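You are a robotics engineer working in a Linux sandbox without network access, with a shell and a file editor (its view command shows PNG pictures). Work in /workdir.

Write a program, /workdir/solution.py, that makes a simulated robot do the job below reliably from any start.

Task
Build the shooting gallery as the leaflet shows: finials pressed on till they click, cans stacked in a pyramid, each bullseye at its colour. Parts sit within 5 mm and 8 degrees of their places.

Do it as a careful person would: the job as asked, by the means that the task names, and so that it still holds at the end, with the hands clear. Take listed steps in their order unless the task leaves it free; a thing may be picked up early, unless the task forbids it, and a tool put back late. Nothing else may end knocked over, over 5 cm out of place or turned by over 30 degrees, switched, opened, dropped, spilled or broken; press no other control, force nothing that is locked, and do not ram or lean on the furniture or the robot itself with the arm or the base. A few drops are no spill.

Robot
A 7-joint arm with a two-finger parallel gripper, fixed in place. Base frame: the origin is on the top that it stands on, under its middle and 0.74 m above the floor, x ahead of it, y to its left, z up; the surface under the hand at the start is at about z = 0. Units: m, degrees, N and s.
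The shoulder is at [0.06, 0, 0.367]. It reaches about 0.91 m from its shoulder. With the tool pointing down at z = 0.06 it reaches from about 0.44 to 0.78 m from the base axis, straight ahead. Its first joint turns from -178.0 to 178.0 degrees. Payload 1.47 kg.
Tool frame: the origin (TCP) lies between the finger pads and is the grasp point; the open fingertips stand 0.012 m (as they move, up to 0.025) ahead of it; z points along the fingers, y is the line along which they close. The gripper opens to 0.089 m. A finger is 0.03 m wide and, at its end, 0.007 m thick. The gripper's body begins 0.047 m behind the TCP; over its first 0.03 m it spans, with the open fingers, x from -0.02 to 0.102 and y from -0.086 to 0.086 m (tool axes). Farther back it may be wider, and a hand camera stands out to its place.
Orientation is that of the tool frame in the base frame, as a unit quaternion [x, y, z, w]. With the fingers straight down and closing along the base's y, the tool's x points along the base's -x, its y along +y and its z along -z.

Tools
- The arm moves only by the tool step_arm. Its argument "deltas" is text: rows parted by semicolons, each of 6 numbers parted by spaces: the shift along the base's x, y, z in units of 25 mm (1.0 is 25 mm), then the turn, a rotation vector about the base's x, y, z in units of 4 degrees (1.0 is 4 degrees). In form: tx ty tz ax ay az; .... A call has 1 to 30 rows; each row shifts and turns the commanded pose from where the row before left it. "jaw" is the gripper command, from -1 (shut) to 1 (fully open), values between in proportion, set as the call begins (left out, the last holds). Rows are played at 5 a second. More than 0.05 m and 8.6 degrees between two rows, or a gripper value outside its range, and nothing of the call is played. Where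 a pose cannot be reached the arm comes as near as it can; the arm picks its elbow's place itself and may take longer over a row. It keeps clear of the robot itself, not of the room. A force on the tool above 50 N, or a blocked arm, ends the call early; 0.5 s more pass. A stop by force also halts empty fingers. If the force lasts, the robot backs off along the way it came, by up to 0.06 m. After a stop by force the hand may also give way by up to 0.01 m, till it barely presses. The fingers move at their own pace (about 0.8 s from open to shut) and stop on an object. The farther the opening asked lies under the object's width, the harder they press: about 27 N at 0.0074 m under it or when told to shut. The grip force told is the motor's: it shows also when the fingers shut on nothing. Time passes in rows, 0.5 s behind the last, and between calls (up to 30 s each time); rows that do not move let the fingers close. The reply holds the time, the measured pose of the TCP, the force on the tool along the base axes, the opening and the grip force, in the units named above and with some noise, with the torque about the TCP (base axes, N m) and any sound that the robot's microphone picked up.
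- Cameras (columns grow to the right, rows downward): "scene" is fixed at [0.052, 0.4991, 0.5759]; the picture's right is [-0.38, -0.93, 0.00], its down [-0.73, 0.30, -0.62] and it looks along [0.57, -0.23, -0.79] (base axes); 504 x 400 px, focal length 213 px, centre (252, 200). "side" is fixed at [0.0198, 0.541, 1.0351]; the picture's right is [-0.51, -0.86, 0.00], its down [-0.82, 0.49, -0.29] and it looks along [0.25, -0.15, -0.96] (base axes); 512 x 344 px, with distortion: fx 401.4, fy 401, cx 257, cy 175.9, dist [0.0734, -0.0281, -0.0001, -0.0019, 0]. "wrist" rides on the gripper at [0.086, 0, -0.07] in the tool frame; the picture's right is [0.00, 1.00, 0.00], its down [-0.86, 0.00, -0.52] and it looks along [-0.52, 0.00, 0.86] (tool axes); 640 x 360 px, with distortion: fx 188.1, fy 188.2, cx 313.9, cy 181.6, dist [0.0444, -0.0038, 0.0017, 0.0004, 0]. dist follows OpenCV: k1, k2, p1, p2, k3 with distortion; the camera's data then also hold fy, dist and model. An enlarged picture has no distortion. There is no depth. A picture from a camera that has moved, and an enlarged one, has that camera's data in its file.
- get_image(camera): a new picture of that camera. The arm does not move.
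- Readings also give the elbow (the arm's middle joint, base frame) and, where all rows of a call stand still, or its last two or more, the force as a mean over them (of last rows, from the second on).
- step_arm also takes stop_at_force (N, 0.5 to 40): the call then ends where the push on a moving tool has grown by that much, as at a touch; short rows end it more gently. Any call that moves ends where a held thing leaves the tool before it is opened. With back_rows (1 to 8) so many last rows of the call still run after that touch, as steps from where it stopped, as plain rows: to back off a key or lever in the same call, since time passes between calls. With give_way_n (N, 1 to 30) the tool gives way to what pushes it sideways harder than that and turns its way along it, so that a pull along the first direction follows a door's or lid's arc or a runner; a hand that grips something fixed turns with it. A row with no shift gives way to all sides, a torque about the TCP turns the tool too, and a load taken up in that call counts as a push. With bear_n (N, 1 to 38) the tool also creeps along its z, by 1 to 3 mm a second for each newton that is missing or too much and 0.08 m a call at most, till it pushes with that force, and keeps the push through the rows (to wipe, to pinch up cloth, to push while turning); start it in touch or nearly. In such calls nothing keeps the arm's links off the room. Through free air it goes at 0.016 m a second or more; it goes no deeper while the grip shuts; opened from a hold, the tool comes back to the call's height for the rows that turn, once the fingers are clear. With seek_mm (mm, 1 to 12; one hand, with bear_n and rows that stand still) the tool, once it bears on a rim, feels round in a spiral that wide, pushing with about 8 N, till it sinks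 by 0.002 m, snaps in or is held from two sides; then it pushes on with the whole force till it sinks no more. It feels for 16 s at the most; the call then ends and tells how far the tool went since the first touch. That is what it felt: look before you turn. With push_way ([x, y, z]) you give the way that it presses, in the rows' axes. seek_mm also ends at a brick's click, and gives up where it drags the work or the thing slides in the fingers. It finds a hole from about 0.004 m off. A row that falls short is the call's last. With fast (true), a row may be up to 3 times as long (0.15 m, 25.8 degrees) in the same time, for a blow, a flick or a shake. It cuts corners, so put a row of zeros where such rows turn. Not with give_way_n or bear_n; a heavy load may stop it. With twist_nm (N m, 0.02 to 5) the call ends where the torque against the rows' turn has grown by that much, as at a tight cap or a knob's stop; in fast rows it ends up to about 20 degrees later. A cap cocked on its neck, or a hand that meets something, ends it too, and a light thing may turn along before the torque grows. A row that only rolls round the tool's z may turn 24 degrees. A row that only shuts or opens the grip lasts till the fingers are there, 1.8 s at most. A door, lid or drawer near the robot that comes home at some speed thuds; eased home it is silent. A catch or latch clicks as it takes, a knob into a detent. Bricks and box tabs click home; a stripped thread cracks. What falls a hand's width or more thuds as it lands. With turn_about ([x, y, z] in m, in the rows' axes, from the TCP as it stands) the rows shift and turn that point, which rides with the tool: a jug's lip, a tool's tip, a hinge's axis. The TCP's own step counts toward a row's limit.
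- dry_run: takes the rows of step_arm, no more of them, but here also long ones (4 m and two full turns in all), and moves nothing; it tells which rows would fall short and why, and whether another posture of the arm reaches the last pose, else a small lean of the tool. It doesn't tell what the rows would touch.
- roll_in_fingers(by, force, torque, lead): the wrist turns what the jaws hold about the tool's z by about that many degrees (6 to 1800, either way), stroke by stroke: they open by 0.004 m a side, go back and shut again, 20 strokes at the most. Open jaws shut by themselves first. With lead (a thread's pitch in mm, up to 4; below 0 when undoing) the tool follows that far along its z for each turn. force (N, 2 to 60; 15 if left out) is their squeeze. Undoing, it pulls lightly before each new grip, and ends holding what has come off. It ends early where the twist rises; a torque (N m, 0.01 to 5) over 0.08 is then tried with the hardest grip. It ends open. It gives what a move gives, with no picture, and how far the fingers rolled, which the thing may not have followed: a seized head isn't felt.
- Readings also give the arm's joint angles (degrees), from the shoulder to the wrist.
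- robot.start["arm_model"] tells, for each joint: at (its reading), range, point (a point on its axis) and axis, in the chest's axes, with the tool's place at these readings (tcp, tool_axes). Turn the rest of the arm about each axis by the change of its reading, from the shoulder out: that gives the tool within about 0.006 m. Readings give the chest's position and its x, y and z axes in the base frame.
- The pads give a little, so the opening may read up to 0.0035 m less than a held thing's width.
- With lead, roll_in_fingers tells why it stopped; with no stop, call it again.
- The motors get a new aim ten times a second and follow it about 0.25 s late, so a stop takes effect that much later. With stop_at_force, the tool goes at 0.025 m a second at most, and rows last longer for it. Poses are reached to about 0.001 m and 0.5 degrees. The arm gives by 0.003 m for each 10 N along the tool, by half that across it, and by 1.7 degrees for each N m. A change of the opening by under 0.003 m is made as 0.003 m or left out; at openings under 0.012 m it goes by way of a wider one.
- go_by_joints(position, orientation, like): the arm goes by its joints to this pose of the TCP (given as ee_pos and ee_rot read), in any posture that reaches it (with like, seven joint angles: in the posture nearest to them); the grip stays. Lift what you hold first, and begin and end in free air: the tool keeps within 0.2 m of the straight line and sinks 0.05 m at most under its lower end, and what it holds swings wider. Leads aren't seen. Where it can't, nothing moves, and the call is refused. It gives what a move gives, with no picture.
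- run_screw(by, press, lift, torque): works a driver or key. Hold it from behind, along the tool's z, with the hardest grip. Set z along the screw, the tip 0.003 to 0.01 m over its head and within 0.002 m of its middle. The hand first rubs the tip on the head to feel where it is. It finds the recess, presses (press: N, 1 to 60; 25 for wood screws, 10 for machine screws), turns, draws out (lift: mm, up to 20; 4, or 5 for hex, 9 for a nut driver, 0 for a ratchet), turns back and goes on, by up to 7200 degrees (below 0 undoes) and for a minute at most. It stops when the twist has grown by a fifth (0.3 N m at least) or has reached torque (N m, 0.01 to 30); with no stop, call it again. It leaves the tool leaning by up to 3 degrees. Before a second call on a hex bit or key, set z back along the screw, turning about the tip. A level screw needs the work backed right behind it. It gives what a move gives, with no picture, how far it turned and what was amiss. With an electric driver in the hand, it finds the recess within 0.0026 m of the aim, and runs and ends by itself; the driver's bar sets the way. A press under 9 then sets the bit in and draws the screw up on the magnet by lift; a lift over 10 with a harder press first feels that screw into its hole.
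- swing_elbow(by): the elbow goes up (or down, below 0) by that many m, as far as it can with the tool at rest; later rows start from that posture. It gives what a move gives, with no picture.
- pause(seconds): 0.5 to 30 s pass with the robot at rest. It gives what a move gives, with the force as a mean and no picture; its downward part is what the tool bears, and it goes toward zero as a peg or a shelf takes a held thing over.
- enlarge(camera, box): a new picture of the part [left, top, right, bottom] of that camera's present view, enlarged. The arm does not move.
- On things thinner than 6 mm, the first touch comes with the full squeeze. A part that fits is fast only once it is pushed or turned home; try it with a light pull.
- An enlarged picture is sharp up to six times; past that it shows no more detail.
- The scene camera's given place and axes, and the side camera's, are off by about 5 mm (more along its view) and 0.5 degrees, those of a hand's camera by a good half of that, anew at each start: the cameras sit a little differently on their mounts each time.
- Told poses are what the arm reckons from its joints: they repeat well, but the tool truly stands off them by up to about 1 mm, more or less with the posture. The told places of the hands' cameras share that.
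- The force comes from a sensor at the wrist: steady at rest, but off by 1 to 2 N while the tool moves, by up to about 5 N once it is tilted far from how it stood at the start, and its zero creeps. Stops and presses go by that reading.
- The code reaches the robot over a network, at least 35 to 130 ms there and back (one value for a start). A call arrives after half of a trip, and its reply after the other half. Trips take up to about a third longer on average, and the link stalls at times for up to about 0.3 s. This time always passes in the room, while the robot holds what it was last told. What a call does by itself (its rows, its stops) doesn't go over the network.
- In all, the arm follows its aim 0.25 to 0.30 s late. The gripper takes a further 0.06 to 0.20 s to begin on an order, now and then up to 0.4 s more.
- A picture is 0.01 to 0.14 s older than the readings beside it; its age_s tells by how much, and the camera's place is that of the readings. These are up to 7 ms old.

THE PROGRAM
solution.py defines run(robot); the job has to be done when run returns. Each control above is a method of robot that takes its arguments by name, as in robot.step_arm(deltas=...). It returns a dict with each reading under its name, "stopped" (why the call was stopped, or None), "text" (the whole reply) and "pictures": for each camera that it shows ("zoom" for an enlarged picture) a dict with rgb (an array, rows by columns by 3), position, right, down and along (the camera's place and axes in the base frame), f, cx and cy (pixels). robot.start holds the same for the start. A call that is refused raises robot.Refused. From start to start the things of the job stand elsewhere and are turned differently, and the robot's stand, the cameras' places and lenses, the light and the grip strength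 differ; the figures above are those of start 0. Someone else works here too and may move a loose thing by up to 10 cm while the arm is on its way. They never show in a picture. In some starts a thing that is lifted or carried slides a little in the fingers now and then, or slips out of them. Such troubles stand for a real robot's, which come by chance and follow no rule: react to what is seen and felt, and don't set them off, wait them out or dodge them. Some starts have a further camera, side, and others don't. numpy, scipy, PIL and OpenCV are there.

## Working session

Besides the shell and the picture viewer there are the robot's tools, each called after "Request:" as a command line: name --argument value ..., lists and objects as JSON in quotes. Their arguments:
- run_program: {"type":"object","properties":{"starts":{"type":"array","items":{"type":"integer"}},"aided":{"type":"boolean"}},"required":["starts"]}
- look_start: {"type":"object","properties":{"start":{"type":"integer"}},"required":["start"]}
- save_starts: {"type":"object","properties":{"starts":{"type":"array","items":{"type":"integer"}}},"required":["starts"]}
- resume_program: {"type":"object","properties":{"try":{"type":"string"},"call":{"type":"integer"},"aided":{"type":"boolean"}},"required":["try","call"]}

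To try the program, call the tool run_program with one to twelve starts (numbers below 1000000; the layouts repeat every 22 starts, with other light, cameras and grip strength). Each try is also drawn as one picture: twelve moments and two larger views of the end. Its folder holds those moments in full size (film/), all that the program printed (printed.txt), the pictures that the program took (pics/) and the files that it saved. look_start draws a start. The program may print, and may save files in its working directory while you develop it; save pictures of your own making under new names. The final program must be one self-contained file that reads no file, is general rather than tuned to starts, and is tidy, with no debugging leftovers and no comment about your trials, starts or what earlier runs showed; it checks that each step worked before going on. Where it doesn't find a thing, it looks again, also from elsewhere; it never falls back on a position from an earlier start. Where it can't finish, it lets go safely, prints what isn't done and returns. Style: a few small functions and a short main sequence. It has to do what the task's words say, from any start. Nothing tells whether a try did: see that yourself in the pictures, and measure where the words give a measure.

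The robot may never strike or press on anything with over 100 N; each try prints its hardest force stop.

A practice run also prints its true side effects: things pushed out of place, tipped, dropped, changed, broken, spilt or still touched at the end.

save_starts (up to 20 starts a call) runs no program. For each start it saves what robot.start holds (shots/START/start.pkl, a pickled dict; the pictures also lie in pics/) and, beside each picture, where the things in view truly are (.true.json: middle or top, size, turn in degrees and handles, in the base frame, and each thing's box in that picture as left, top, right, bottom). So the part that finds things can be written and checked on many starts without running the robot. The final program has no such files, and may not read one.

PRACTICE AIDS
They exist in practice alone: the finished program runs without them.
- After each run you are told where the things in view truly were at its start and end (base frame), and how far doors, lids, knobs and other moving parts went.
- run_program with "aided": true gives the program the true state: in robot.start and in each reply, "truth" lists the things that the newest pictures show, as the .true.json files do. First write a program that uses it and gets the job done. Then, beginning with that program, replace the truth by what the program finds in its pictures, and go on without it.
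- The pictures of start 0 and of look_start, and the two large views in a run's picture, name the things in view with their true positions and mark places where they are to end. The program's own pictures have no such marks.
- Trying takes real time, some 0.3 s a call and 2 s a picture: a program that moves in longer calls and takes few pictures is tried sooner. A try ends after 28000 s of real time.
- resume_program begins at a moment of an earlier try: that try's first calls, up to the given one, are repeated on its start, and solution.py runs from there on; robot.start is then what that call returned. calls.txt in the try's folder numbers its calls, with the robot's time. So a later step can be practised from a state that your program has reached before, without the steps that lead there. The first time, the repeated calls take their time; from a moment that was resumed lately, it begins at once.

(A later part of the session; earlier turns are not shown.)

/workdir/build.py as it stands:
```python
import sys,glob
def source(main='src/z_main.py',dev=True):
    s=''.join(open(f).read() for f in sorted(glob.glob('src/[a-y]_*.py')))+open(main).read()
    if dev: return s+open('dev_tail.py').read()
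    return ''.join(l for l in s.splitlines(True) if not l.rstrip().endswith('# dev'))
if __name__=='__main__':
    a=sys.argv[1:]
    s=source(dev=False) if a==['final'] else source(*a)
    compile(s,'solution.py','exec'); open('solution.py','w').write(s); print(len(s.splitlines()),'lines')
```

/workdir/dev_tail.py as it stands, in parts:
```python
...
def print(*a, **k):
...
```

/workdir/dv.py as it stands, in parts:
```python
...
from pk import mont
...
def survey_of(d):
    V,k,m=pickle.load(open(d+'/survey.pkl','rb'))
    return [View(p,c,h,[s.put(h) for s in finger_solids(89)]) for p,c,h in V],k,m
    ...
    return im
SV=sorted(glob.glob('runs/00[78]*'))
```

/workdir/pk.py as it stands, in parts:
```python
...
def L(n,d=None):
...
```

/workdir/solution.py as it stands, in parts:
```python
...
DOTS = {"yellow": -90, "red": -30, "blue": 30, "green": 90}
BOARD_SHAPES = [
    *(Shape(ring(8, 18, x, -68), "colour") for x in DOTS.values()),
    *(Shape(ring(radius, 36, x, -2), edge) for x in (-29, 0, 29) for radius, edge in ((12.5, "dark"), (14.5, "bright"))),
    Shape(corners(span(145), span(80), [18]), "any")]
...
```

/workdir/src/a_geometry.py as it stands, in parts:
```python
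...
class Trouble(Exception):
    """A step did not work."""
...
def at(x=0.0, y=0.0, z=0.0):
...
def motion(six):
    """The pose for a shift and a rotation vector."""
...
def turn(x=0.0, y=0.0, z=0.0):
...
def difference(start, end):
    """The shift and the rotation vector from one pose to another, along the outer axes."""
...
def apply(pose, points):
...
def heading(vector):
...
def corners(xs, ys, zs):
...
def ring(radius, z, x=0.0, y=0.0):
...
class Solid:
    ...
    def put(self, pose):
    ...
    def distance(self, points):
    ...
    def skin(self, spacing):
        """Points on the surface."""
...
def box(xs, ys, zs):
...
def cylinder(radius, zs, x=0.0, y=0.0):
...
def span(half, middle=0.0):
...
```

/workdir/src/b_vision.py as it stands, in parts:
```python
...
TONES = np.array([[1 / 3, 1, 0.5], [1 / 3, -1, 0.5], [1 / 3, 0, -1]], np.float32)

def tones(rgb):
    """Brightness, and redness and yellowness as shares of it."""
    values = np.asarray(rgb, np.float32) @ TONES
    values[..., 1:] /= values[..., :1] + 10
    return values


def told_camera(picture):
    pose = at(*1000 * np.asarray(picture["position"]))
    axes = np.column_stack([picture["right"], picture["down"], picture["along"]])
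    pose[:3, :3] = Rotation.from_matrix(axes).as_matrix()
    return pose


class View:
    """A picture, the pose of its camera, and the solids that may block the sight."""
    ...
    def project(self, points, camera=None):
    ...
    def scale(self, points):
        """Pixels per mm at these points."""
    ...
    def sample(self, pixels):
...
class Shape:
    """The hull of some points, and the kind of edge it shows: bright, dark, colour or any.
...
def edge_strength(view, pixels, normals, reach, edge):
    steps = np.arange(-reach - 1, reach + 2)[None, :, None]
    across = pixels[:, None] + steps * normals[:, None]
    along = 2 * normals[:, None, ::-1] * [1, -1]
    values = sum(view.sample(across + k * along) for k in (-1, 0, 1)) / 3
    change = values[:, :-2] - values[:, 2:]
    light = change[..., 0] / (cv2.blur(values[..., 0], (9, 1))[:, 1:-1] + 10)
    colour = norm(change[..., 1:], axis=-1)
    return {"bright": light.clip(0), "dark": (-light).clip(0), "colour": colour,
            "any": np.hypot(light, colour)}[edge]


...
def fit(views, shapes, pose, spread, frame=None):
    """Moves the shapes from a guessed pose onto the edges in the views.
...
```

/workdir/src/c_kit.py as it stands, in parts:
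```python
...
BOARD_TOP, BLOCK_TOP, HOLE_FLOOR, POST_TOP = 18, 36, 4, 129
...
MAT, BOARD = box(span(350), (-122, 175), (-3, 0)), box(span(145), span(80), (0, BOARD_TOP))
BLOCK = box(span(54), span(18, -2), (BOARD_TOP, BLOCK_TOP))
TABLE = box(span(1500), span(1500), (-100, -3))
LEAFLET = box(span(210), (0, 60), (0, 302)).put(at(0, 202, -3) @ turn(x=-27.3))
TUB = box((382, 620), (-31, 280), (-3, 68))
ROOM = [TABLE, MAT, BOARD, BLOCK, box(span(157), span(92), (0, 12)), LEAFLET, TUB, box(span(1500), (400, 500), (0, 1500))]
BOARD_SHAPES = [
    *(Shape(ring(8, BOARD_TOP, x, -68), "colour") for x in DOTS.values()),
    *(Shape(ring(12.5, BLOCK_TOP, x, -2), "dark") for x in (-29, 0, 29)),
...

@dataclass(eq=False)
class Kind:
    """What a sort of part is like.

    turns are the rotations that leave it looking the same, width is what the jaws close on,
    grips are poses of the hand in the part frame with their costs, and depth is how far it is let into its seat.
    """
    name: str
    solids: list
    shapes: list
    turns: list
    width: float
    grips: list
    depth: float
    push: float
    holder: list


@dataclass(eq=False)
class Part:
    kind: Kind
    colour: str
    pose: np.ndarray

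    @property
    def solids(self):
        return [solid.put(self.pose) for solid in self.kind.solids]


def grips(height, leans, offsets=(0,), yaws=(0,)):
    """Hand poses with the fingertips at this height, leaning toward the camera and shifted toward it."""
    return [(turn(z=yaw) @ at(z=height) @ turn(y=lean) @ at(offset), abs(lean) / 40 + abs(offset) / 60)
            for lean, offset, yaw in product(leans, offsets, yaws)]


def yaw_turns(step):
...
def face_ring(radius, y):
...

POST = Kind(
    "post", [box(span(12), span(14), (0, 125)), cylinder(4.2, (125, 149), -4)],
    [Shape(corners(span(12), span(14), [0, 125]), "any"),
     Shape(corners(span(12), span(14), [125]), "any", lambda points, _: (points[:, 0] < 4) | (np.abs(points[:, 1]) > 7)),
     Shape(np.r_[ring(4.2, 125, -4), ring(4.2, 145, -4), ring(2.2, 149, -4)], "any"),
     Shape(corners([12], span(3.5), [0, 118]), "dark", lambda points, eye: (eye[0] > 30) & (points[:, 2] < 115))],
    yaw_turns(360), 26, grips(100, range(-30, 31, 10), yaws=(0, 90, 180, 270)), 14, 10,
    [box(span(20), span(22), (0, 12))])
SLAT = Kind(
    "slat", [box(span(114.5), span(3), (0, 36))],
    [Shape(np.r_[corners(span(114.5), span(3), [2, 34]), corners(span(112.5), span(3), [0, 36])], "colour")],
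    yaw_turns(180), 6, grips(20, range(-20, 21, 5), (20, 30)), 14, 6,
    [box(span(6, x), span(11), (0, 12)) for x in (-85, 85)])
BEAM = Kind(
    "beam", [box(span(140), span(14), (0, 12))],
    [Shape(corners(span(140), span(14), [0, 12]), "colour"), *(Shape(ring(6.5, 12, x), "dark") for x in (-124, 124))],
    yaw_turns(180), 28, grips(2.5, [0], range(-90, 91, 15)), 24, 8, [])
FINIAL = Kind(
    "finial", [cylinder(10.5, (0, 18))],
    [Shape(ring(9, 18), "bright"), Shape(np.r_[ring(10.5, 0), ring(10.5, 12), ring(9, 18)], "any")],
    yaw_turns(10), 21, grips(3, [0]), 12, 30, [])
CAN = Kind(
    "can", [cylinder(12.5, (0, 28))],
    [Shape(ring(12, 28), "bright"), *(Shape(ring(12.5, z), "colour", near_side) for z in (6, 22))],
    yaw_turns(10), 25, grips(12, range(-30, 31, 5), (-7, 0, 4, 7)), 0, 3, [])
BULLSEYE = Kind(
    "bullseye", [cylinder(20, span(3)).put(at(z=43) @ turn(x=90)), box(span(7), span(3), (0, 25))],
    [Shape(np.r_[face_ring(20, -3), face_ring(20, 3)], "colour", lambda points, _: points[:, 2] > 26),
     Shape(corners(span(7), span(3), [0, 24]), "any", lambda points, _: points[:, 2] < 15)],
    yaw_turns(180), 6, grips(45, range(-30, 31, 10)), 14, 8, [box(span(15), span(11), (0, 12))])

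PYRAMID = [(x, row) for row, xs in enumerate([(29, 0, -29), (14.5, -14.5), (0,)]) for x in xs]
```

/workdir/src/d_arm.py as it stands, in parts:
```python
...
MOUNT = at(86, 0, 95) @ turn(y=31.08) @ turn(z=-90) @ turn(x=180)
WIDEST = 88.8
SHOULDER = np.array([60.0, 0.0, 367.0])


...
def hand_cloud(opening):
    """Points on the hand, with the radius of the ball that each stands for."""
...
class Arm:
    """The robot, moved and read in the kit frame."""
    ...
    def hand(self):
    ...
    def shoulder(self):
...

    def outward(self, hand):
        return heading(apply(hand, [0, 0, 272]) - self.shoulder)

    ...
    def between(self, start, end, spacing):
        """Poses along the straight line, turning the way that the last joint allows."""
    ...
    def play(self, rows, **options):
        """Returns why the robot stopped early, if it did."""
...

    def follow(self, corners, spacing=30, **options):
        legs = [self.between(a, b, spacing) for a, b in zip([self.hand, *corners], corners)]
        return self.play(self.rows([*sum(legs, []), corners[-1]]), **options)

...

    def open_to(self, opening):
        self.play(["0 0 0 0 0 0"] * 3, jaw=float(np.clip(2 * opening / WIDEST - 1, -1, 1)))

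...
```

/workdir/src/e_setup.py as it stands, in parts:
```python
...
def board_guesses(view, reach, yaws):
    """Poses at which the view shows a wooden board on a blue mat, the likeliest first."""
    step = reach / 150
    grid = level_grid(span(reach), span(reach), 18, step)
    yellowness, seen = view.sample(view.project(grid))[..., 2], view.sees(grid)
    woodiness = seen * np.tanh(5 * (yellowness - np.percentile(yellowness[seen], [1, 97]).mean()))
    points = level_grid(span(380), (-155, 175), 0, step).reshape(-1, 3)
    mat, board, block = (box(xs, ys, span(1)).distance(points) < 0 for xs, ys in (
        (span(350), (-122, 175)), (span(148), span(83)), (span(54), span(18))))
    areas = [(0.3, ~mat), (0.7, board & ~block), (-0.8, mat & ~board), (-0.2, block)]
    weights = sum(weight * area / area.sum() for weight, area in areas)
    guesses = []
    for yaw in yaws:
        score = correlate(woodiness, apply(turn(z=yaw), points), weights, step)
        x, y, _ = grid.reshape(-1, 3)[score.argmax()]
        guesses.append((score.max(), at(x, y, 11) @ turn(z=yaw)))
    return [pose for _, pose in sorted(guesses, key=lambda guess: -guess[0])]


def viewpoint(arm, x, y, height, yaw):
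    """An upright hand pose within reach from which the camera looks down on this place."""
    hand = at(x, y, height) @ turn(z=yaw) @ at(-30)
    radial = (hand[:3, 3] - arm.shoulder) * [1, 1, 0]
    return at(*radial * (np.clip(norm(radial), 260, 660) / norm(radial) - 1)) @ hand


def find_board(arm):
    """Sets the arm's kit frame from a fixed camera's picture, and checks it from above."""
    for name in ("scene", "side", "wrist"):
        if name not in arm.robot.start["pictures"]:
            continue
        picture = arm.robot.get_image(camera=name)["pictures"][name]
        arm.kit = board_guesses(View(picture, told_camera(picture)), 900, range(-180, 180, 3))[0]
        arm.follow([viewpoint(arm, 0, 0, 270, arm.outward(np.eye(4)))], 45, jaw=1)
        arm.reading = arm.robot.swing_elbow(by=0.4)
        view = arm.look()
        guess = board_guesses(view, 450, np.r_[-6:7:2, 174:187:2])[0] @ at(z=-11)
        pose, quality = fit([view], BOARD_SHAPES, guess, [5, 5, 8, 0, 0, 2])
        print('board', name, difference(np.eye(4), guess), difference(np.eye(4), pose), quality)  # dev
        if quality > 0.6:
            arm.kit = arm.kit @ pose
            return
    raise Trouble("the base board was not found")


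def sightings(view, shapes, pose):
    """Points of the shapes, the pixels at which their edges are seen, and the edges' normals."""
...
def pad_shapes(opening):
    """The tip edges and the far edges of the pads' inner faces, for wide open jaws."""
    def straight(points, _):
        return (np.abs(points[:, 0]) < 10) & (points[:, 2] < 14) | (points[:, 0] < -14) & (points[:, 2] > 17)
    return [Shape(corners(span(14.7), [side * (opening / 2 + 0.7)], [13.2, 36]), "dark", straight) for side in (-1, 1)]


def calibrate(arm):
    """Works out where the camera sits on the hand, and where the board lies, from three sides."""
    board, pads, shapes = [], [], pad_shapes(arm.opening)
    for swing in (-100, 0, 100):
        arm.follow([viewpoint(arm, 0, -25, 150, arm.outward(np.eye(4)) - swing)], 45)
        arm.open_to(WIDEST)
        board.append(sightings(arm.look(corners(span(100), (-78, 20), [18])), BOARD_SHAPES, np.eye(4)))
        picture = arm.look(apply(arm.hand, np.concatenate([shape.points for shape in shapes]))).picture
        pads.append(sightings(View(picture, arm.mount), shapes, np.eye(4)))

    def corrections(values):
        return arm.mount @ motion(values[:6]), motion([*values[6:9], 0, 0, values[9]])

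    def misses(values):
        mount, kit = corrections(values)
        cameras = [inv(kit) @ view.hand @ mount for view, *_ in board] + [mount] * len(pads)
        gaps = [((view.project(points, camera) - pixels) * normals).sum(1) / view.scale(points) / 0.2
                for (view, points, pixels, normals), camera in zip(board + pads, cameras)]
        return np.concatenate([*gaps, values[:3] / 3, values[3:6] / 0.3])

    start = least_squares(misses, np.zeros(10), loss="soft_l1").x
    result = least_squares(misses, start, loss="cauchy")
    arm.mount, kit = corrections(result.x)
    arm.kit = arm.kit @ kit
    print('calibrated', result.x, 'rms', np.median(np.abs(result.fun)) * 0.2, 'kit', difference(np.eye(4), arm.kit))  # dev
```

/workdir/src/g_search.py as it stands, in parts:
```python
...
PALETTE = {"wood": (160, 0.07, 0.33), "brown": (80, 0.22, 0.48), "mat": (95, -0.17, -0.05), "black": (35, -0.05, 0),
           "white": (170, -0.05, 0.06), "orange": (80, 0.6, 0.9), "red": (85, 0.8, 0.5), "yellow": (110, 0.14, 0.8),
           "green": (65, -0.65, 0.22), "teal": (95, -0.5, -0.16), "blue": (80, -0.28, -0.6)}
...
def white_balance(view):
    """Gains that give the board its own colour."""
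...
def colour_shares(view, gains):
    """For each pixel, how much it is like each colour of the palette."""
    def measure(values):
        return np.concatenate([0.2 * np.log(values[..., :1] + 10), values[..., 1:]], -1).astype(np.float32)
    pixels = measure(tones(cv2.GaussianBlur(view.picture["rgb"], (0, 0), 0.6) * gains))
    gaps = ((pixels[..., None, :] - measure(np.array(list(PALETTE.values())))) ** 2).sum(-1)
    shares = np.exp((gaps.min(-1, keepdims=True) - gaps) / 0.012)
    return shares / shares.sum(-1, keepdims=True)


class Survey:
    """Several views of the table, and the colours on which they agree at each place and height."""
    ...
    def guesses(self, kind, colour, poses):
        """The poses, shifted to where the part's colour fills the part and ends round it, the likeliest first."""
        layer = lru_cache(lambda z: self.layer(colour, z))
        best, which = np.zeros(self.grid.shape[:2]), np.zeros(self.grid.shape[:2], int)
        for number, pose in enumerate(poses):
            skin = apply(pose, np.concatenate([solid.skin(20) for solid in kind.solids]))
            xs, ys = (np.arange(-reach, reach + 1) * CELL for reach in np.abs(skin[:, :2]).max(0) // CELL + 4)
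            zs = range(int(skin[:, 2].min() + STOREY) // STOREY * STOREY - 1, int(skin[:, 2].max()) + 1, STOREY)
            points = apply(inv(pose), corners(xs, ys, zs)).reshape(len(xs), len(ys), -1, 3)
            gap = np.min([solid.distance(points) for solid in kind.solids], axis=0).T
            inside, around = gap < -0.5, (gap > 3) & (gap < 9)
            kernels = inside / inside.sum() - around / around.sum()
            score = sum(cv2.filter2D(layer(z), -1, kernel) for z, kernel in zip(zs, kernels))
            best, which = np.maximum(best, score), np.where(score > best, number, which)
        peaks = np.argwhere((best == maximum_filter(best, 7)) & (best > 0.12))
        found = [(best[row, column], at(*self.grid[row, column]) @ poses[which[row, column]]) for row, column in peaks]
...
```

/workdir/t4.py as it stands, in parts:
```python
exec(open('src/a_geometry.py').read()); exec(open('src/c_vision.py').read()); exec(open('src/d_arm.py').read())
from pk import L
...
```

```bash
cd /workdir; cat > t5.py <<'E'
from dv import *
import dataclasses
for d in SV[int(sys.argv[1]):int(sys.argv[2])]:
    V,k,m=survey_of(d); t=time.time()
    for v in V: v.blockers+= [LEAFLET,TUB]
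    S=Survey(V,white_balance(V[0])); print(d); known=[LEAFLET,TUB,box(span(210),(200,400),(0,50)),box(span(150),span(85),(0,18))]
    for kind,col,n,yaws in [(BEAM,'red',1,range(0,180,3)),(SLAT,'green',1,range(0,180,2)),(SLAT,'teal',1,range(0,180,2)),(SLAT,'blue',1,range(0,180,2)),(POST,'wood',2,[0])]+[(BULLSEYE,c,1,range(0,180,15)) for c in DOTS]+[(CAN,'orange',6,[0]),(FINIAL,'white',2,[0])]:
        k2=dataclasses.replace(kind,solids=kind.solids[:1])
        g=S.guesses(k2,col,[turn(z=y) for y in yaws]); skin=np.concatenate([s.skin(6) for s in kind.solids])
        g=[(s,p) for s,p in g if min(o.distance(apply(p,skin)).min() for o in known)>-4][:n+5]
        out=[]
        for s,p in g:
            tr=[p@turn(z=y) for y in (range(0,360,30) if kind is POST else [0])]
            P,q=max((fit(V,kind.shapes,p,[2.5,2.5,1,0,0,{POST:8,BULLSEYE:8,CAN:0,FINIAL:0}.get(kind,1)]) for p in tr),key=lambda r:r[1])
            out.append((q,s,P))
        out.sort(key=lambda o:-o[0]*o[1]**.5)
        print(' ',kind.name,col,' '.join('%.2f/%.2f(%d,%d,%d)'%(q,s,*p[:2,3].round(),round(heading(p[:,0])))+(' |' if i==n-1 else '') for i,(q,s,p) in enumerate(out[:n+2])))
        for q,s,P in out[:n]:
            known+=[o.put(P) for o in kind.solids]
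    print(time.time()-t)
E
python3 t5.py 0 2 > /tmp/a & python3 t5.py 7 9; wait; cat /tmp/a
```

```text
runs/008_start7
  beam red 0.89/0.85(335,25,90) | 0.29/0.22(334,-201,89)
  slat green 0.65/0.76(0,121,0) |
  slat teal 0.85/0.38(-335,24,90) | 0.74/0.34(-335,0,90) 0.66/0.24(0,121,0)
  slat blue 0.70/0.95(0,161,0) |
  post wood 0.79/0.44(210,135,-179) 0.50/0.48(-200,142,-75) | 0.38/0.36(-99,184,173) 0.35/0.41(-20,185,-90)
  bullseye yellow 0.69/0.30(-275,-66,-1) | 0.42/0.30(-264,-65,61)
  bullseye red 0.68/0.48(-203,34,0) | 0.29/0.36(318,152,92) 0.23/0.29(320,76,88)
  bullseye blue 0.68/0.53(-274,34,0) | 0.55/0.76(-40,163,0) 0.54/0.77(68,163,1)
  bullseye green 0.71/0.38(-204,-66,1) | 0.48/0.61(-83,127,8) 0.47/0.58(77,128,3)
  can orange 0.94/0.56(270,-81,0) 0.91/0.59(203,59,0) 0.90/0.60(274,15,0) 0.96/0.48(204,-81,0) 0.89/0.51(257,75,0) 0.85/0.55(203,-11,0) | 0.43/0.41(-301,103,0) 0.28/0.28(-7,-108,0)
  finial white 0.65/0.46(-302,103,0) 0.47/0.33(-4,-107,0) | 0.49/0.28(286,116,0) 0.42/0.33(12,-106,0)
33.17507815361023
runs/008_start8
  beam red 0.81/0.86(335,25,90) | 0.22/0.23(336,-197,90)
  slat green 0.62/0.69(1,121,0) |
  slat teal 0.86/0.36(-335,24,90) | 0.75/0.33(-335,-1,90) 0.47/0.50(1,131,0)
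  slat blue 0.79/0.95(1,160,0) |
  post wood 0.81/0.44(210,135,-179) 0.76/0.47(-210,135,0) | 0.42/0.41(-92,186,-90) 0.40/0.42(-47,186,-90)
  bullseye yellow 0.57/0.32(-275,-66,0) | 0.38/0.28(-264,-67,47)
  bullseye red 0.71/0.48(-202,35,0) | 0.28/0.42(319,153,88) 0.21/0.27(319,79,87)
  bullseye blue 0.69/0.52(-274,35,-1) | 0.50/0.77(31,163,1) 0.49/0.74(-40,163,1)
  bullseye green 0.65/0.42(-204,-66,2) | 0.46/0.65(-81,128,6) 0.37/0.63(76,127,-1)
  can orange 0.90/0.60(154,115,0) 0.88/0.60(220,36,0) 0.88/0.58(275,17,0) 0.90/0.52(270,-81,0) 0.93/0.48(204,-81,0) 0.87/0.53(188,-37,0) | 0.32/0.59(227,189,0) 0.30/0.62(-272,189,0)
  finial white 0.42/0.72(-272,188,0) 0.41/0.72(225,189,0) | 0.31/0.33(3,-109,0) 0.25/0.39(47,-111,0)
31.48740267753601
runs/007_start0
  beam red 0.87/0.85(335,25,90) | 0.30/0.22(338,-192,91)
  slat green 0.74/0.68(0,121,0) |
  slat teal 0.85/0.37(-334,24,90) | 0.72/0.33(-334,0,90) 0.75/0.27(0,121,0)
  slat blue 0.71/0.93(0,161,0) |
  post wood 0.82/0.43(211,135,-180) 0.73/0.40(-210,135,-2) | 0.46/0.48(-201,145,-164) 0.38/0.42(-31,185,-90)
  bullseye yellow 0.65/0.27(-275,-66,-1) | 0.34/0.31(-257,-58,55)
  bullseye red 0.72/0.50(-202,35,0) | 0.25/0.42(319,153,88) 0.27/0.23(320,37,87)
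  bullseye blue 0.69/0.53(-274,35,0) | 0.56/0.74(-19,163,1) 0.56/0.73(1,163,0)
  bullseye green 0.71/0.34(-203,-66,1) | 0.49/0.62(-79,128,5) 0.47/0.56(83,128,-4)
  can orange 0.87/0.61(291,53,0) 0.93/0.53(270,-82,0) 0.90/0.56(270,-11,0) 0.89/0.56(192,45,0) 0.93/0.49(204,-81,0) 0.87/0.52(178,-31,0) | 0.42/0.61(228,89,0) 0.33/0.23(-246,96,0)
  finial white 0.84/0.70(228,88,0) 0.75/0.25(-246,94,0) | 0.47/0.32(11,-106,0) 0.31/0.38(-46,-105,0)
33.861417055130005
runs/007_start4
  beam red 0.89/0.85(335,25,90) | 0.19/0.12(446,-104,0)
  slat green 0.67/0.81(1,122,0) |
  slat teal 0.84/0.42(-335,24,90) | 0.70/0.38(-335,2,90) 0.67/0.29(1,122,0)
  slat blue 0.80/0.94(0,160,0) |
  post wood 0.76/0.47(-210,135,-1) 0.79/0.43(210,135,-179) | 0.35/0.43(-49,191,95) 0.34/0.44(-94,183,19)
  bullseye yellow 0.70/0.26(-275,-65,0) |
  bullseye red 0.73/0.48(-202,35,0) | 0.28/0.37(318,152,94) 0.26/0.28(318,93,89)
  bullseye blue 0.72/0.49(-274,35,0) | 0.55/0.78(-70,164,0) 0.54/0.74(-24,164,1)
  bullseye green 0.71/0.33(-202,-65,1) | 0.50/0.62(-82,128,6) 0.41/0.60(54,128,3)
  can orange 0.89/0.59(269,-11,0) 0.95/0.51(270,-81,0) 0.84/0.63(215,80,0) 0.94/0.48(204,-81,0) 0.86/0.55(203,-10,0) 0.40/0.72(254,168,0) | 0.49/0.29(274,109,0) 0.31/0.71(-340,238,0)
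  finial white 0.48/0.81(-340,240,0) 0.42/0.26(277,107,0) | 0.37/0.33(-22,-105,0) 0.31/0.36(48,-106,0)
32.27558398246765
```

```bash
cd /workdir; cat >> dv.py <<'E'
import os
def load(d):
    start,log=pickle.load(open(d+'/calls.pkl','rb'))
    files=[f for f in sorted(glob.glob(d+'/pics/*.png')) if not os.path.basename(f).startswith('000_')]
    return start,log,files
class Refused(Exception): pass
class Replay:
    Refused=Refused
    def __init__(s,d): s.start,s.log,s.files=load(d); s.i=0; s.k=0
    def __getattr__(s,name):
        def call(**k):
            n,kw,r=s.log[s.i]; s.i+=1
            assert n==name,(s.i,n,name)
            if r.get('pictures'):
                r=dict(r,pictures={c:dict(p) for c,p in r['pictures'].items()})
                for c,p in r['pictures'].items(): p['rgb']=np.ascontiguousarray(cv2.imread(s.files[s.k])[...,::-1]); s.k+=1
            return r
        return call
E
cat > t6.py <<'E'
from dv import *
from pk import L
c0=np.load('cal0.npy'); KIT=at(287,395+1,11+3.1)@turn(z=-90)
for y in (270,180,90):
    p=L(f'c{y}','runs/005_start0'); z=L(f'c{y}_all','runs/005_start0')
    vz=View(z,inv(KIT)@told_camera(z)@motion(c0)); P,q=fit([vz],BOARD_SHAPES,np.eye(4),[3,3,3,.5,.5,1])
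    v=View(p,vz.camera); _,pts,pix,nor=sightings(v,BOARD_SHAPES,P)
    r=((pix-v.project(apply(P,pts)))*nor).sum(1); s=least_squares(lambda x:r-nor@x,[0,0],loss='soft_l1',f_scale=.3).x; print('px shift',s)
for d in SV:
    V,k,m=survey_of(d); out=[]
    for v in V[2:4]+V[:1]:
        _,pts,pix,nor=sightings(v,BOARD_SHAPES,np.eye(4)); r=((pix-v.project(pts))*nor).sum(1); out.append(least_squares(lambda x:r-nor@x,[0,0],loss='soft_l1',f_scale=.3).x)
    print(d,*out,V[0].picture['cx'],V[0].picture['cy'])
E
python3 t6.py
```

```text
px shift [0.07 0.22]
px shift [0.03 0.23]
px shift [0.18 0.09]
runs/007_start0 [0.3  0.17] [0.14 0.5 ] [-0.09  0.4 ] 313.9 181.6
runs/007_start4 [ 0.1  -0.15] [0.19 0.07] [0.33 0.08] 313.9 181.6
runs/007_start5 [0.15 0.27] [0.1 0.3] [0.27 0.3 ] 313.9 181.6
runs/008_start11 [0.36 0.57] [0.25 0.57] [0.51 0.3 ] 313.9 181.6
runs/008_start12 [-0.51  0.46] [-0.53  0.46] [-1.07  0.5 ] 313.9 181.6
runs/008_start13 [0.43 0.68] [0.29 0.61] [0.08 0.33] 313.9 181.6
runs/008_start18 [0.38 0.67] [0.1  0.02] [0.31 0.91] 313.9 181.6
runs/008_start7 [0.2  0.29] [-0.05  0.34] [0.24 0.75] 313.9 181.6
runs/008_start8 [0.43 0.38] [0.2  0.42] [0.4  0.22] 313.9 181.6
```

```bash
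cd /workdir; cat > t6.py <<'E'
from dv import *
import dv
dv.print=lambda *a:None
src=open('src/e_setup.py').read()
src=src[src.index('def calibrate'):].replace('    arm.mount, kit = corrections(result.x)','    global DBG; DBG=(board,pads,arm.kit.copy())\n    arm.mount, kit = corrections(result.x)')
exec(src,dv.__dict__)
import builtins
rows=[]
for d in SV:
    arm=Arm(Replay(d)); dv.__dict__['print']=lambda *a:None
    dv.find_board(arm); dv.calibrate(arm); board,pads,k0=dv.DBG
    def cor(x): return MOUNT@motion(x[:6]),motion([x[6],x[7],11-k0[2,3],0,0,x[9]])
    def mis(x):
        m,k=cor(x); return np.concatenate([((v.project(p,inv(k)@v.hand@m)-u)*n).sum(1)/v.scale(p)/.2 for v,p,u,n in board])
    r=least_squares(mis,np.zeros(10),loss='soft_l1'); r=least_squares(mis,r.x,loss='cauchy'); m,k=cor(r.x)
    v,p,u,n=pads[1]; P,q=fit([View(v.picture,m)],pad_shapes(88.8),np.eye(4),[2,2,2,0,0,0])
    builtins.print(d,r.x[:6],np.median(np.abs(r.fun)).round(2),'pads at',P[:3,3],round(q,2),'vs',difference(m,arm.mount)); rows.append(np.r_[r.x[:6],P[:3,3]])
builtins.print(np.mean(rows,0),np.std(rows,0))
E
python3 t6.py 2>&1 | grep -v "^sighting\|^board\|^calib"
```

```text
runs/007_start0 [15.03 -3.19  1.27 -0.28 -7.34 11.86] 0.64 pads at [ 0.37 -1.98  0.43] 0.25 vs [ 3.   14.21 -0.89  0.04  0.28 13.8 ]
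runs/007_start4 [ 7.98  0.11 -4.17 -0.16 -5.06  8.07] 1.01 pads at [0.   4.13 0.21] 0.14 vs [ 1.55  9.36 -0.18  0.    0.23  9.14]
runs/007_start5 [-0.02  0.51 -1.74 -0.12  1.31 -2.27] 0.71 pads at [ 2.61 -1.22 -0.26] 0.63 vs [ 1.02 -2.77 -0.19  0.04  0.28 -2.6 ]
runs/008_start11 [ 3.77  1.25 -0.53 -0.18 -2.57  4.2 ] 0.64 pads at [5.33 2.8  0.42] 0.45 vs [ 1.48  5.16 -0.73 -0.02  0.34  5.28]
runs/008_start12 [-4.97 -1.42  1.82 -0.06  2.56 -4.37] 0.72 pads at [ 5.66 -2.69  0.01] 0.44 vs [ 1.44 -6.05 -0.18  0.13  0.33 -5.6 ]
runs/008_start13 [ 4.   -0.24  3.35  0.06 -1.54  2.81] 0.62 pads at [-0.69  3.7  -2.97] 0.71 vs [ 1.41  3.32 -0.35 -0.03  0.32  3.33]
runs/008_start18 [10.86  4.03 -6.73  0.02 -4.24  7.47] 0.85 pads at [-0.5   2.62  2.52] 0.14 vs [ 1.96  8.53 -0.41 -0.03  0.25  8.5 ]
runs/008_start7 [-4.54 -2.6  -2.69 -0.14  1.66 -2.44] 0.67 pads at [-0.59 -3.46  2.81] 0.71 vs [ 1.08 -3.27  0.19  0.01  0.22 -3.1 ]
runs/008_start8 [ 2.65  1.32  5.47 -0.09 -0.48  0.85] 0.88 pads at [0.3  0.66 0.46] 0.7 vs [ 1.35  0.7  -0.92  0.05  0.34  0.99]
[ 3.86 -0.03 -0.44 -0.11 -1.74  2.91  1.39  0.51  0.4 ] [6.29 2.08 3.62 0.1  3.17 5.19 2.38 2.75 1.57]
```

```bash
cd /workdir; python3 - <<'E'
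s=open('t6.py').read()
a=s.index('    def mis(x)')
s=s[:a]+'''    def mis(x):
        m,k=cor(x); return np.concatenate([((v.project(p,inv(k)@v.hand@m)-u)*n).sum(1)/v.scale(p)/.2 for v,p,u,n in board]+[((v.project(p+[x[10],0,x[11]],m)-u)*n).sum(1)/v.scale(p)/.2 for v,p,u,n in pads]+[x[:3]/3,x[3:6]/.3])
    r=least_squares(mis,np.zeros(12),loss='soft_l1'); r=least_squares(mis,r.x,loss='cauchy'); m,k=cor(r.x)
    builtins.print(d,r.x[:6],np.median(np.abs(r.fun)).round(2),r.x[10:],difference(np.eye(4),k0@k)); rows.append(np.r_[r.x[:6],r.x[10:]])
    if d==SV[0]:
        for v,p,u,n in board:
            e=((v.project(p,inv(k)@v.hand@m)-u)*n).sum(1)/v.scale(p)
            grp=np.where(p[:,2]>30,np.where(np.min([np.hypot(p[:,0]-x,p[:,1]+2) for x in(-29,0,29)],0)<13.5,0,1),np.where((np.abs(p[:,0])>144)|(np.abs(p[:,1])>79),3,2))
            builtins.print([(round(np.median(e[grp==g]),2),round(e[grp==g].std(),2)) for g in range(4)])
builtins.print(np.mean(rows,0),np.std(rows,0))
'''
open('t6.py','w').write(s)
E
python3 t6.py 2>&1 | grep -v "^sighting\|^board\|^calib" | sed 's/np.float64//g'
```

```text
runs/007_start0 [ 0.92 -4.78  0.37 -0.28 -0.23  0.08] 0.59 [-1.    0.38] [287.63 395.17  11.     0.     0.   -89.97]
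[((0.12), (0.06)), ((0.12), (0.15)), ((0.33), (0.14)), ((-0.12), (0.09))]
[((0.17), (0.11)), ((0.11), (0.2)), ((0.43), (0.26)), ((-0.04), (0.15))]
[((0.13), (0.14)), ((0.09), (0.16)), ((0.45), (0.12)), ((0.03), (0.09))]
runs/007_start4 [-1.27 -0.42 -4.51 -0.17 -0.35  0.28] 0.69 [-0.86 -0.16] [ 395.45 -237.65   11.      0.      0.   -179.93]
runs/007_start5 [ 2.62  0.61 -1.67 -0.11 -0.03 -0.1 ] 0.55 [-1.05 -0.26] [419.32 -11.98  11.     0.     0.   -44.91]
runs/008_start11 [-1.29  1.2  -0.59 -0.17  0.16 -0.28] 0.55 [-1.18  0.22] [288.13 394.48  11.     0.     0.   -89.92]
runs/008_start12 [ 0.68 -1.71  1.73 -0.09 -0.32  0.25] 0.61 [-1.01 -0.33] [419.38 -11.86  11.     0.     0.   -44.97]
runs/008_start13 [ 0.85 -0.38  3.26  0.06  0.15  0.02] 0.48 [-1.14 -0.11] [ 345.   -287.79   11.     -0.     -0.    179.97]
runs/008_start18 [ 2.41  3.38 -7.16  0.08  0.16  0.22] 0.65 [-1.08 -0.01] [ 294.67 -287.86   11.      0.      0.    179.87]
runs/008_start7 [-1.27 -2.76 -2.8  -0.15  0.04  0.2 ] 0.54 [-0.8  -0.52] [ 445.27 -238.73   11.      0.     -0.    179.85]
runs/008_start8 [ 1.89  1.22  5.44 -0.11  0.02 -0.04] 0.64 [-1.03  0.44] [ 482.6    74.95   11.     -0.      0.   -134.98]
[ 0.62 -0.4  -0.66 -0.1  -0.04  0.07 -1.02 -0.04] [1.48 2.28 3.68 0.11 0.19 0.18 0.11 0.31]
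```

```bash
cd /workdir; cat > ed.py <<'E'
def sub(f,*pairs):
    s=open('src/'+f).read()
    for a,b in zip(pairs[::2],pairs[1::2]):
        assert s.count(a)==1,(f,s.count(a),a)
        s=s.replace(a,b)
    open('src/'+f,'w').write(s)
def cut(f,a,b,new):
    s=open('src/'+f).read(); i=s.index(a); j=s.index(b,i+1) if b else len(s)
    open('src/'+f,'w').write(s[:i]+new+s[j:])
E
python3 - <<'E'
from ed import *
cut('b_vision.py','def tones','def told_camera','''def tones(rgb):
    """Brightness, redness and yellowness."""
    return np.asarray(rgb, np.float32) @ TONES


def hues(values):
    """Redness and yellowness as shares of the brightness."""
    return values[..., 1:] / (values[..., :1] + 10)


''')
sub('b_vision.py','''    light = change[..., 0] / (cv2.blur(values[..., 0], (9, 1))[:, 1:-1] + 10)
    colour = norm(change[..., 1:], axis=-1)
''','''    around = cv2.blur(values, (9, 1))[:, 1:-1]
    light = change[..., 0] / (around[..., 0] + 10)
    colour = norm(change[..., 1:] - hues(around) * change[..., :1], axis=-1) / (around[..., 0] + 10)
''')
sub('e_setup.py','view.sample(view.project(grid))[..., 2]','hues(view.sample(view.project(grid)))[..., 1]','span(14.7)','span(15.7)','points[:, 0] < -14)','points[:, 0] < -15)')
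cut('e_setup.py','def viewpoint','def find_board','''def viewpoint(arm, x, y, height, yaw, lean=0):
    """A hand pose within reach from which the camera, at this height, looks down on the place."""
    hand = at(x, y, height) @ turn(z=yaw) @ at(height * np.tan(np.radians(13 + lean / 2))) @ turn(y=lean)
    return arm.within_reach(hand @ at(*-MOUNT[:3, 3]), 40)


''')
sub('e_setup.py','viewpoint(arm, 0, 0, 270,','viewpoint(arm, 0, 0, 365,','viewpoint(arm, 0, -25, 150,','viewpoint(arm, 0, -25, 245,')
sub('g_search.py','[0.2 * np.log(values[..., :1] + 10), values[..., 1:]], -1).astype(np.float32)','[0.2 * np.log(values[..., :1] + 10), hues(values)], -1)',
 '''    gaps = ((pixels[..., None, :] - measure(np.array(list(PALETTE.values())))) ** 2).sum(-1)
''','''    palette = np.array([(0.2 * np.log(light + 10), *hue) for light, *hue in PALETTE.values()], np.float32)
    gaps = ((pixels[..., None, :] - palette) ** 2).sum(-1)
''','''    def measure(values):
        return np.concatenate([0.2 * np.log(values[..., :1] + 10), hues(values)], -1)
    pixels = measure(tones(cv2.GaussianBlur(view.picture["rgb"], (0, 0), 0.6) * gains))
''','''    values = tones(cv2.GaussianBlur(view.picture["rgb"], (0, 0), 0.8) * gains)
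    pixels = np.concatenate([0.2 * np.log(values[..., :1] + 10), hues(values)], -1)
''','for solid in kind.solids]))','for solid in kind.solids[:1]]))','for solid in kind.solids], axis=0).T','for solid in kind.solids[:1]], axis=0).T')
sub('d_arm.py','''    def outward(self''','''    def within_reach(self, hand, margin=0):
        """The pose, shifted toward or away from the shoulder if it is too far or too near."""
        x, y, z = apply(hand, [0, 0, 272]) - self.shoulder
        stretch = np.clip(norm([x, y, z]), NEAREST + margin, FARTHEST - margin)
        return at(*np.array([x, y]) * (np.sqrt(stretch ** 2 - z ** 2) / np.hypot(x, y) - 1)) @ hand

    def outward(self''','''SHOULDER = np.array([60.0, 0.0, 367.0])
''','''SHOULDER, NEAREST, FARTHEST = np.array([60.0, 0.0, 367.0]), 225, 720
STAND = [box(span(140), (-132, 215), (68, 100)), cylinder(85, (0, 68)), cylinder(80, (100, 480), 60),
         cylinder(40, (100, 1100), -105, 170)]
''')
cut('d_arm.py','    def follow','    def open_to','''    def follow(self, poses, **options):
        return self.play(self.rows([*poses, poses[-1]]), **options)

    def move(self, hand, spacing=30, **options):
        return self.follow(self.between(self.hand, hand, spacing), **options)

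    def reaches(self, poses):
        """Asks the robot whether it can go through these poses."""
        steps = [pose for a, b in zip([self.hand, *poses], poses) for pose in self.between(a, b, 100)[::-5][::-1]]
        return "would fall short" not in self.robot.dry_run(deltas=";".join(self.rows(steps)))

''')
sub('e_setup.py','arm.follow([viewpoint(arm, 0, 0, 365, arm.outward(np.eye(4)))], 45, jaw=1)','arm.move(viewpoint(arm, 0, 0, 365, arm.outward(np.eye(4))), 40, jaw=1)',
'arm.follow([viewpoint(arm, 0, -25, 245, arm.outward(np.eye(4)) - swing)], 45)','arm.move(viewpoint(arm, 0, -25, 245, arm.outward(np.eye(4)) - swing), 40)')
cut('c_kit.py','@dataclass(eq=False)\nclass Kind','@dataclass(eq=False)\nclass Part','''@dataclass(eq=False)
class Kind:
    """A sort of part.

    turns:  rotations that leave it looking the same
    yaws:   the headings at which it is searched for
    grips:  poses of the hand in the part frame, each with a cost
    holder: what keeps it upright on the mat at first
    push:   the force that seats it, in N
    """
    name: str
    solids: list
    shapes: list
    turns: list
    yaws: range
    grips: list
    holder: list
    push: float

    def cloud(self, pose):
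        return apply(pose, np.concatenate([solid.skin(6) for solid in self.solids]))

    def width(self, grip):
        """How far apart the jaws are when they hold it."""
        solid, axis = self.solids[0], np.abs(grip[:3, 1] @ self.solids[0].pose[:3, :3])
        return 2 * solid.half[axis.argmax()]


''')
cut('c_kit.py','POST = Kind(',None,'''POST = Kind(
    "post", [box(span(12), span(14), (0, 125)), cylinder(4.2, (125, 149), -4)],
    [Shape(corners(span(12), span(14), [0, 125]), "any"),
     Shape(corners(span(12), span(14), [125]), "any", lambda points, _: (points[:, 0] < 4) | (np.abs(points[:, 1]) > 7)),
     Shape(np.r_[ring(4.2, 125, -4), ring(4.2, 145, -4), ring(2.2, 149, -4)], "any"),
     Shape(corners([12], span(3.5), [0, 118]), "dark", lambda points, eye: (eye[0] > 30) & (points[:, 2] < 115))],
    yaw_turns(360), range(0, 360, 30), grips(100, range(-30, 31, 10), yaws=(0, 90, 180, 270)),
    [box(span(20), span(22), (0, 12))], 10)
SLAT = Kind(
    "slat", [box(span(114.5), span(3), (0, 36))],
    [Shape(np.r_[corners(span(114.5), span(3), [2, 34]), corners(span(112.5), span(3), [0, 36])], "colour")],
    yaw_turns(180), range(0, 180, 2), grips(20, range(-20, 21, 5), (20, 30)),
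    [box(span(6, x), span(11), (0, 12)) for x in (-85, 85)], 5)
BEAM = Kind(
    "beam", [box(span(140), span(14), (0, 12))],
    [Shape(corners(span(140), span(14), [0, 12]), "colour"), *(Shape(ring(6.5, 12, x), "dark") for x in (-124, 124))],
    yaw_turns(180), range(0, 180, 3), grips(3, range(-15, 16, 5), (-90, -80, -70, 35, 50, 70, 80, 90)), [], 6)
FINIAL = Kind(
    "finial", [cylinder(10.5, (0, 18))],
    [Shape(ring(9, 18), "bright"), Shape(np.r_[ring(10.5, 0), ring(10.5, 12), ring(9, 18)], "any")],
    yaw_turns(10), range(1), grips(3, range(-35, 36, 5)), [], 30)
CAN = Kind(
    "can", [cylinder(12.5, (0, 28))],
    [Shape(ring(12, 28), "bright"), *(Shape(ring(12.5, z), "colour", near_side) for z in (6, 22))],
    yaw_turns(10), range(1), grips(5, range(-30, 31, 5), (-7, 0, 4, 7)), [], 3)
BULLSEYE = Kind(
    "bullseye", [cylinder(20, span(3)).put(at(z=43) @ turn(x=90)), box(span(7), span(3), (0, 25))],
    [Shape(np.r_[face_ring(20, -3), face_ring(20, 3)], "colour", lambda points, _: points[:, 2] > 26),
     Shape(corners(span(7), span(3), [0, 24]), "any", lambda points, _: points[:, 2] < 15)],
    yaw_turns(180), range(0, 180, 15), grips(42, range(-30, 31, 10)), [box(span(15), span(11), (0, 12))], 8)


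@dataclass(eq=False)
class Seat:
    """A place in the gallery: the part's pose there, the height at which it enters, and outlines to aim by."""
    kind: Kind
    colour: str
    pose: np.ndarray
    entry: float
    shapes: list
    part: Part = None


def hole(x, y, half_x, half_y):
    """The two rims of a chamfered hole in the board."""
    return [Shape(corners(span(half_x + grow, x), span(half_y + grow, y), [BOARD_TOP - 1.2 + grow]), "any")
            for grow in (0, 1.2)]


def peg(x):
    tip = ring(2.2, POST_TOP + 24, x, 54)
    return [Shape(np.r_[ring(4.2, POST_TOP + 12, x, 54), ring(4.2, POST_TOP + 20, x, 54), tip], "any"), Shape(tip, "any")]


def leaflet(side):
    """The seats in the leaflet's order. Each row of cans begins at this side, 1 for right and -1 for left."""
    rows = [(29, 0, -29), (14.5, -14.5), (0,)]
    return [
        *(Seat(POST, "wood", at(x, 54, HOLE_FLOOR) @ turn(z=yaw), BOARD_TOP, hole(x, 54, 12.2, 14.2))
          for x, yaw in ((-120, 0), (120, 180))),
        *(Seat(SLAT, colour, at(0, 54, BOARD_TOP + 36 * row), POST_TOP, [])
          for row, colour in enumerate(("green", "teal", "blue"))),
        Seat(BEAM, "red", at(0, 54, POST_TOP), POST_TOP + 24, []),
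        *(Seat(FINIAL, "white", at(x, 54, POST_TOP + 12), POST_TOP + 24, peg(x)) for x in (-124, 124)),
        *(Seat(CAN, "orange", at(side * x, -2, BLOCK_TOP + 28 * row), BLOCK_TOP + 28 * row, [])
          for row, xs in enumerate(rows) for x in xs),
        *(Seat(BULLSEYE, colour, at(x, -52, HOLE_FLOOR), BOARD_TOP,
               [*hole(x, -52, 7.3, 3.3), Shape(ring(7.8, BOARD_TOP, x, -68), "colour")]) for colour, x in DOTS.items())]


''')
sub('c_kit.py','''    """Hand poses with the fingertips at this height, leaning toward the camera and shifted toward it."""
    return [(turn(z=yaw) @ at(z=height) @ turn(y=lean) @ at(offset), abs(lean) / 40 + abs(offset) / 60)
            for lean, offset, yaw in product(leans, offsets, yaws)]
''','''    """Hand poses with the pads' lowest corner at this height, leaning and shifted toward the camera."""
    return [(turn(z=yaw) @ at(offset, 0, height + 15.5 * abs(np.sin(np.radians(lean)))) @ turn(y=lean),
             abs(lean) / 40 + abs(offset) / 60) for lean, offset, yaw in product(leans, offsets, yaws)]
''','ring(8, BOARD_TOP, x, -68)','ring(7.8, BOARD_TOP, x, -68)')
E
cat > src/h_bench.py <<'E'
# ---------------------------------------------------------------- what is where

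def ground(x, y):
    """The height of the surface under a place."""
    under = [solid for solid in (TABLE, MAT, BOARD, BLOCK) if solid.distance(np.array([x, y, solid.pose[2, 3]])) < 0]
    return max(solid.pose[2, 3] + solid.half[2] for solid in under)


def clearance(points, solids, radii=0.0):
    """The least gap between the points, or balls round them, and the solids; 30 mm counts as plenty."""
    radii = np.broadcast_to(radii, points.shape[:-1])
    middle = points.reshape(-1, 3).mean(0)
    reach = (norm(points - middle, axis=-1) + radii).max() + 30
    return min([30, *((solid.distance(points) - radii).min() for solid in solids if solid.distance(middle) < reach)])


class Bench:
    """The arm, the room and the parts, as far as they are known."""

    def __init__(self, arm, gains):
        self.arm, self.gains, self.parts = arm, gains, []
        self.fixed = ROOM + [solid.put(inv(arm.kit)) for solid in STAND]
        self.seats = leaflet(1 if arm.shoulder[0] > 0 else -1)

    def solids(self, without=None):
        return self.fixed + [solid for part in self.parts if part is not without for solid in part.solids]

    def loose(self, kind, colour):
        seated = [seat.part for seat in self.seats]
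        return [part for part in self.parts if (part.kind, part.colour) == (kind, colour) and part not in seated]

    def travel(self, end, held=(), **options):
        """Goes up, across and down, no higher than is needed to pass everything."""
        arm = self.arm
        points, radii = hand_cloud(round(arm.opening))
        solids = self.solids(held[0] if held else None)
        if held:
            load = held[0].kind.cloud(held[1])
            points, radii = np.r_[points, load], np.r_[radii, np.zeros(len(load))]

        def gap(poses):
            return min(clearance(apply(pose, points), solids, radii) for pose in poses)

        start, routes = arm.hand, []
        for aside, rise in product((0, 55), range(0, 260, 15)):
            height = max(start[2, 3], end[2, 3]) + rise
            out = at(y=aside) @ start
            stops = [start, out, *(arm.within_reach(at(z=height - pose[2, 3]) @ pose) for pose in (out, end)), end]
            legs = [arm.between(a, b, 15) for a, b in zip(stops, stops[1:])]
            legs[2] = [arm.within_reach(pose) for pose in legs[2]]
            worst = gap(legs[2]) - 10
            worst = min(worst, gap(legs[0] + legs[1] + legs[3]) - 1) if worst > -8 else worst
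            routes.append((worst, legs))
            if worst >= 0:
                break
        worst, legs = max(routes, key=lambda route: route[0])
        print('travel', aside, rise, round(worst, 1), end[:3, 3])  # dev
        if worst < -6:
            raise Trouble("there is no free way for the hand")
        return arm.follow([pose for leg in legs for pose in [*leg[::-2][::-1], leg[-1]]], **options)

    def look(self, points, without=None):
        view = self.arm.look(points)
        view.blockers += [solid for solid in self.solids(without)[4:]]
        return view

    def survey(self):
        views = []
        for x, y in [(-270, -30), (-270, 150), (-90, 150), (-90, -30), (90, -30), (90, 150), (270, 150), (270, -30)]:
            self.travel(viewpoint(self.arm, x, y, 330, 90, -20))
            views.append(self.arm.look(corners(span(190, x), span(115, y), [0])))
            views[-1].blockers += [LEAFLET, TUB]
        _pk.dump(([(v.picture, v.camera, v.hand) for v in views], self.arm.kit, self.arm.mount), open('survey.pkl', 'wb'))  # dev
        return Survey(views, self.gains)

    def find(self, survey, kind, colour, count):
        """Adds up to so many parts of this sort to the known ones."""
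        def free(pose):
            return clearance(kind.cloud(pose), self.solids() + [box(span(205), (205, 400), span(50))]) > -5

        guesses = [pose for _, pose in survey.guesses(kind, colour, [turn(z=yaw) for yaw in kind.yaws])]
        guesses = [at(z=ground(*pose[:2, 3])) @ pose for pose in guesses if free(pose)][:count + 5]
        if kind is POST:
            guesses = [at(*pose[:3, 3]) @ turn(z=yaw) for pose in guesses for yaw in kind.yaws]
        spread = [4, 4, 1, 0, 0, kind.yaws.step / 2 * (len(kind.yaws) > 1)]
        fits = sorted((fit(survey.views, kind.shapes, pose, spread) for pose in guesses), key=lambda result: -result[1])
        print('find', kind.name, colour, ' '.join('%.2f(%d,%d,%d;%d)' % (q, *p[:3, 3].round(), round(heading(p[:, 0]))) for p, q in fits[:count + 3]))  # dev
        found = []
        for pose, quality in fits:
            if len(found) < count and quality > 0.45 and free(pose):
                found.append(Part(kind, colour, pose))
                self.parts.append(found[-1])
        return found

    def take_stock(self):
        survey = self.survey()
        sorts = [(seat.kind, seat.colour) for seat in self.seats]
        for kind, colour in sorted(set(sorts), key=lambda sort: (-norm(sort[0].solids[0].half), sort[1])):
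            for part in self.find(survey, kind, colour, sorts.count((kind, colour))):
                self.fixed += [solid.put(part.pose) for solid in kind.holder]


E
cat > x/survey.py <<'E'
def run(robot):
    arm = Arm(robot)
    gains = white_balance(find_board(arm))
    calibrate(arm)
    bench = Bench(arm, gains)
    bench.take_stock()
E
python3 - <<'E'
from ed import *
sub('e_setup.py','''            arm.kit = arm.kit @ pose
            return
''','''            arm.kit = arm.kit @ pose
            return View(view.picture, inv(pose) @ view.camera)
''')
E
python3 build.py x/survey.py
```

```text
907 lines
```

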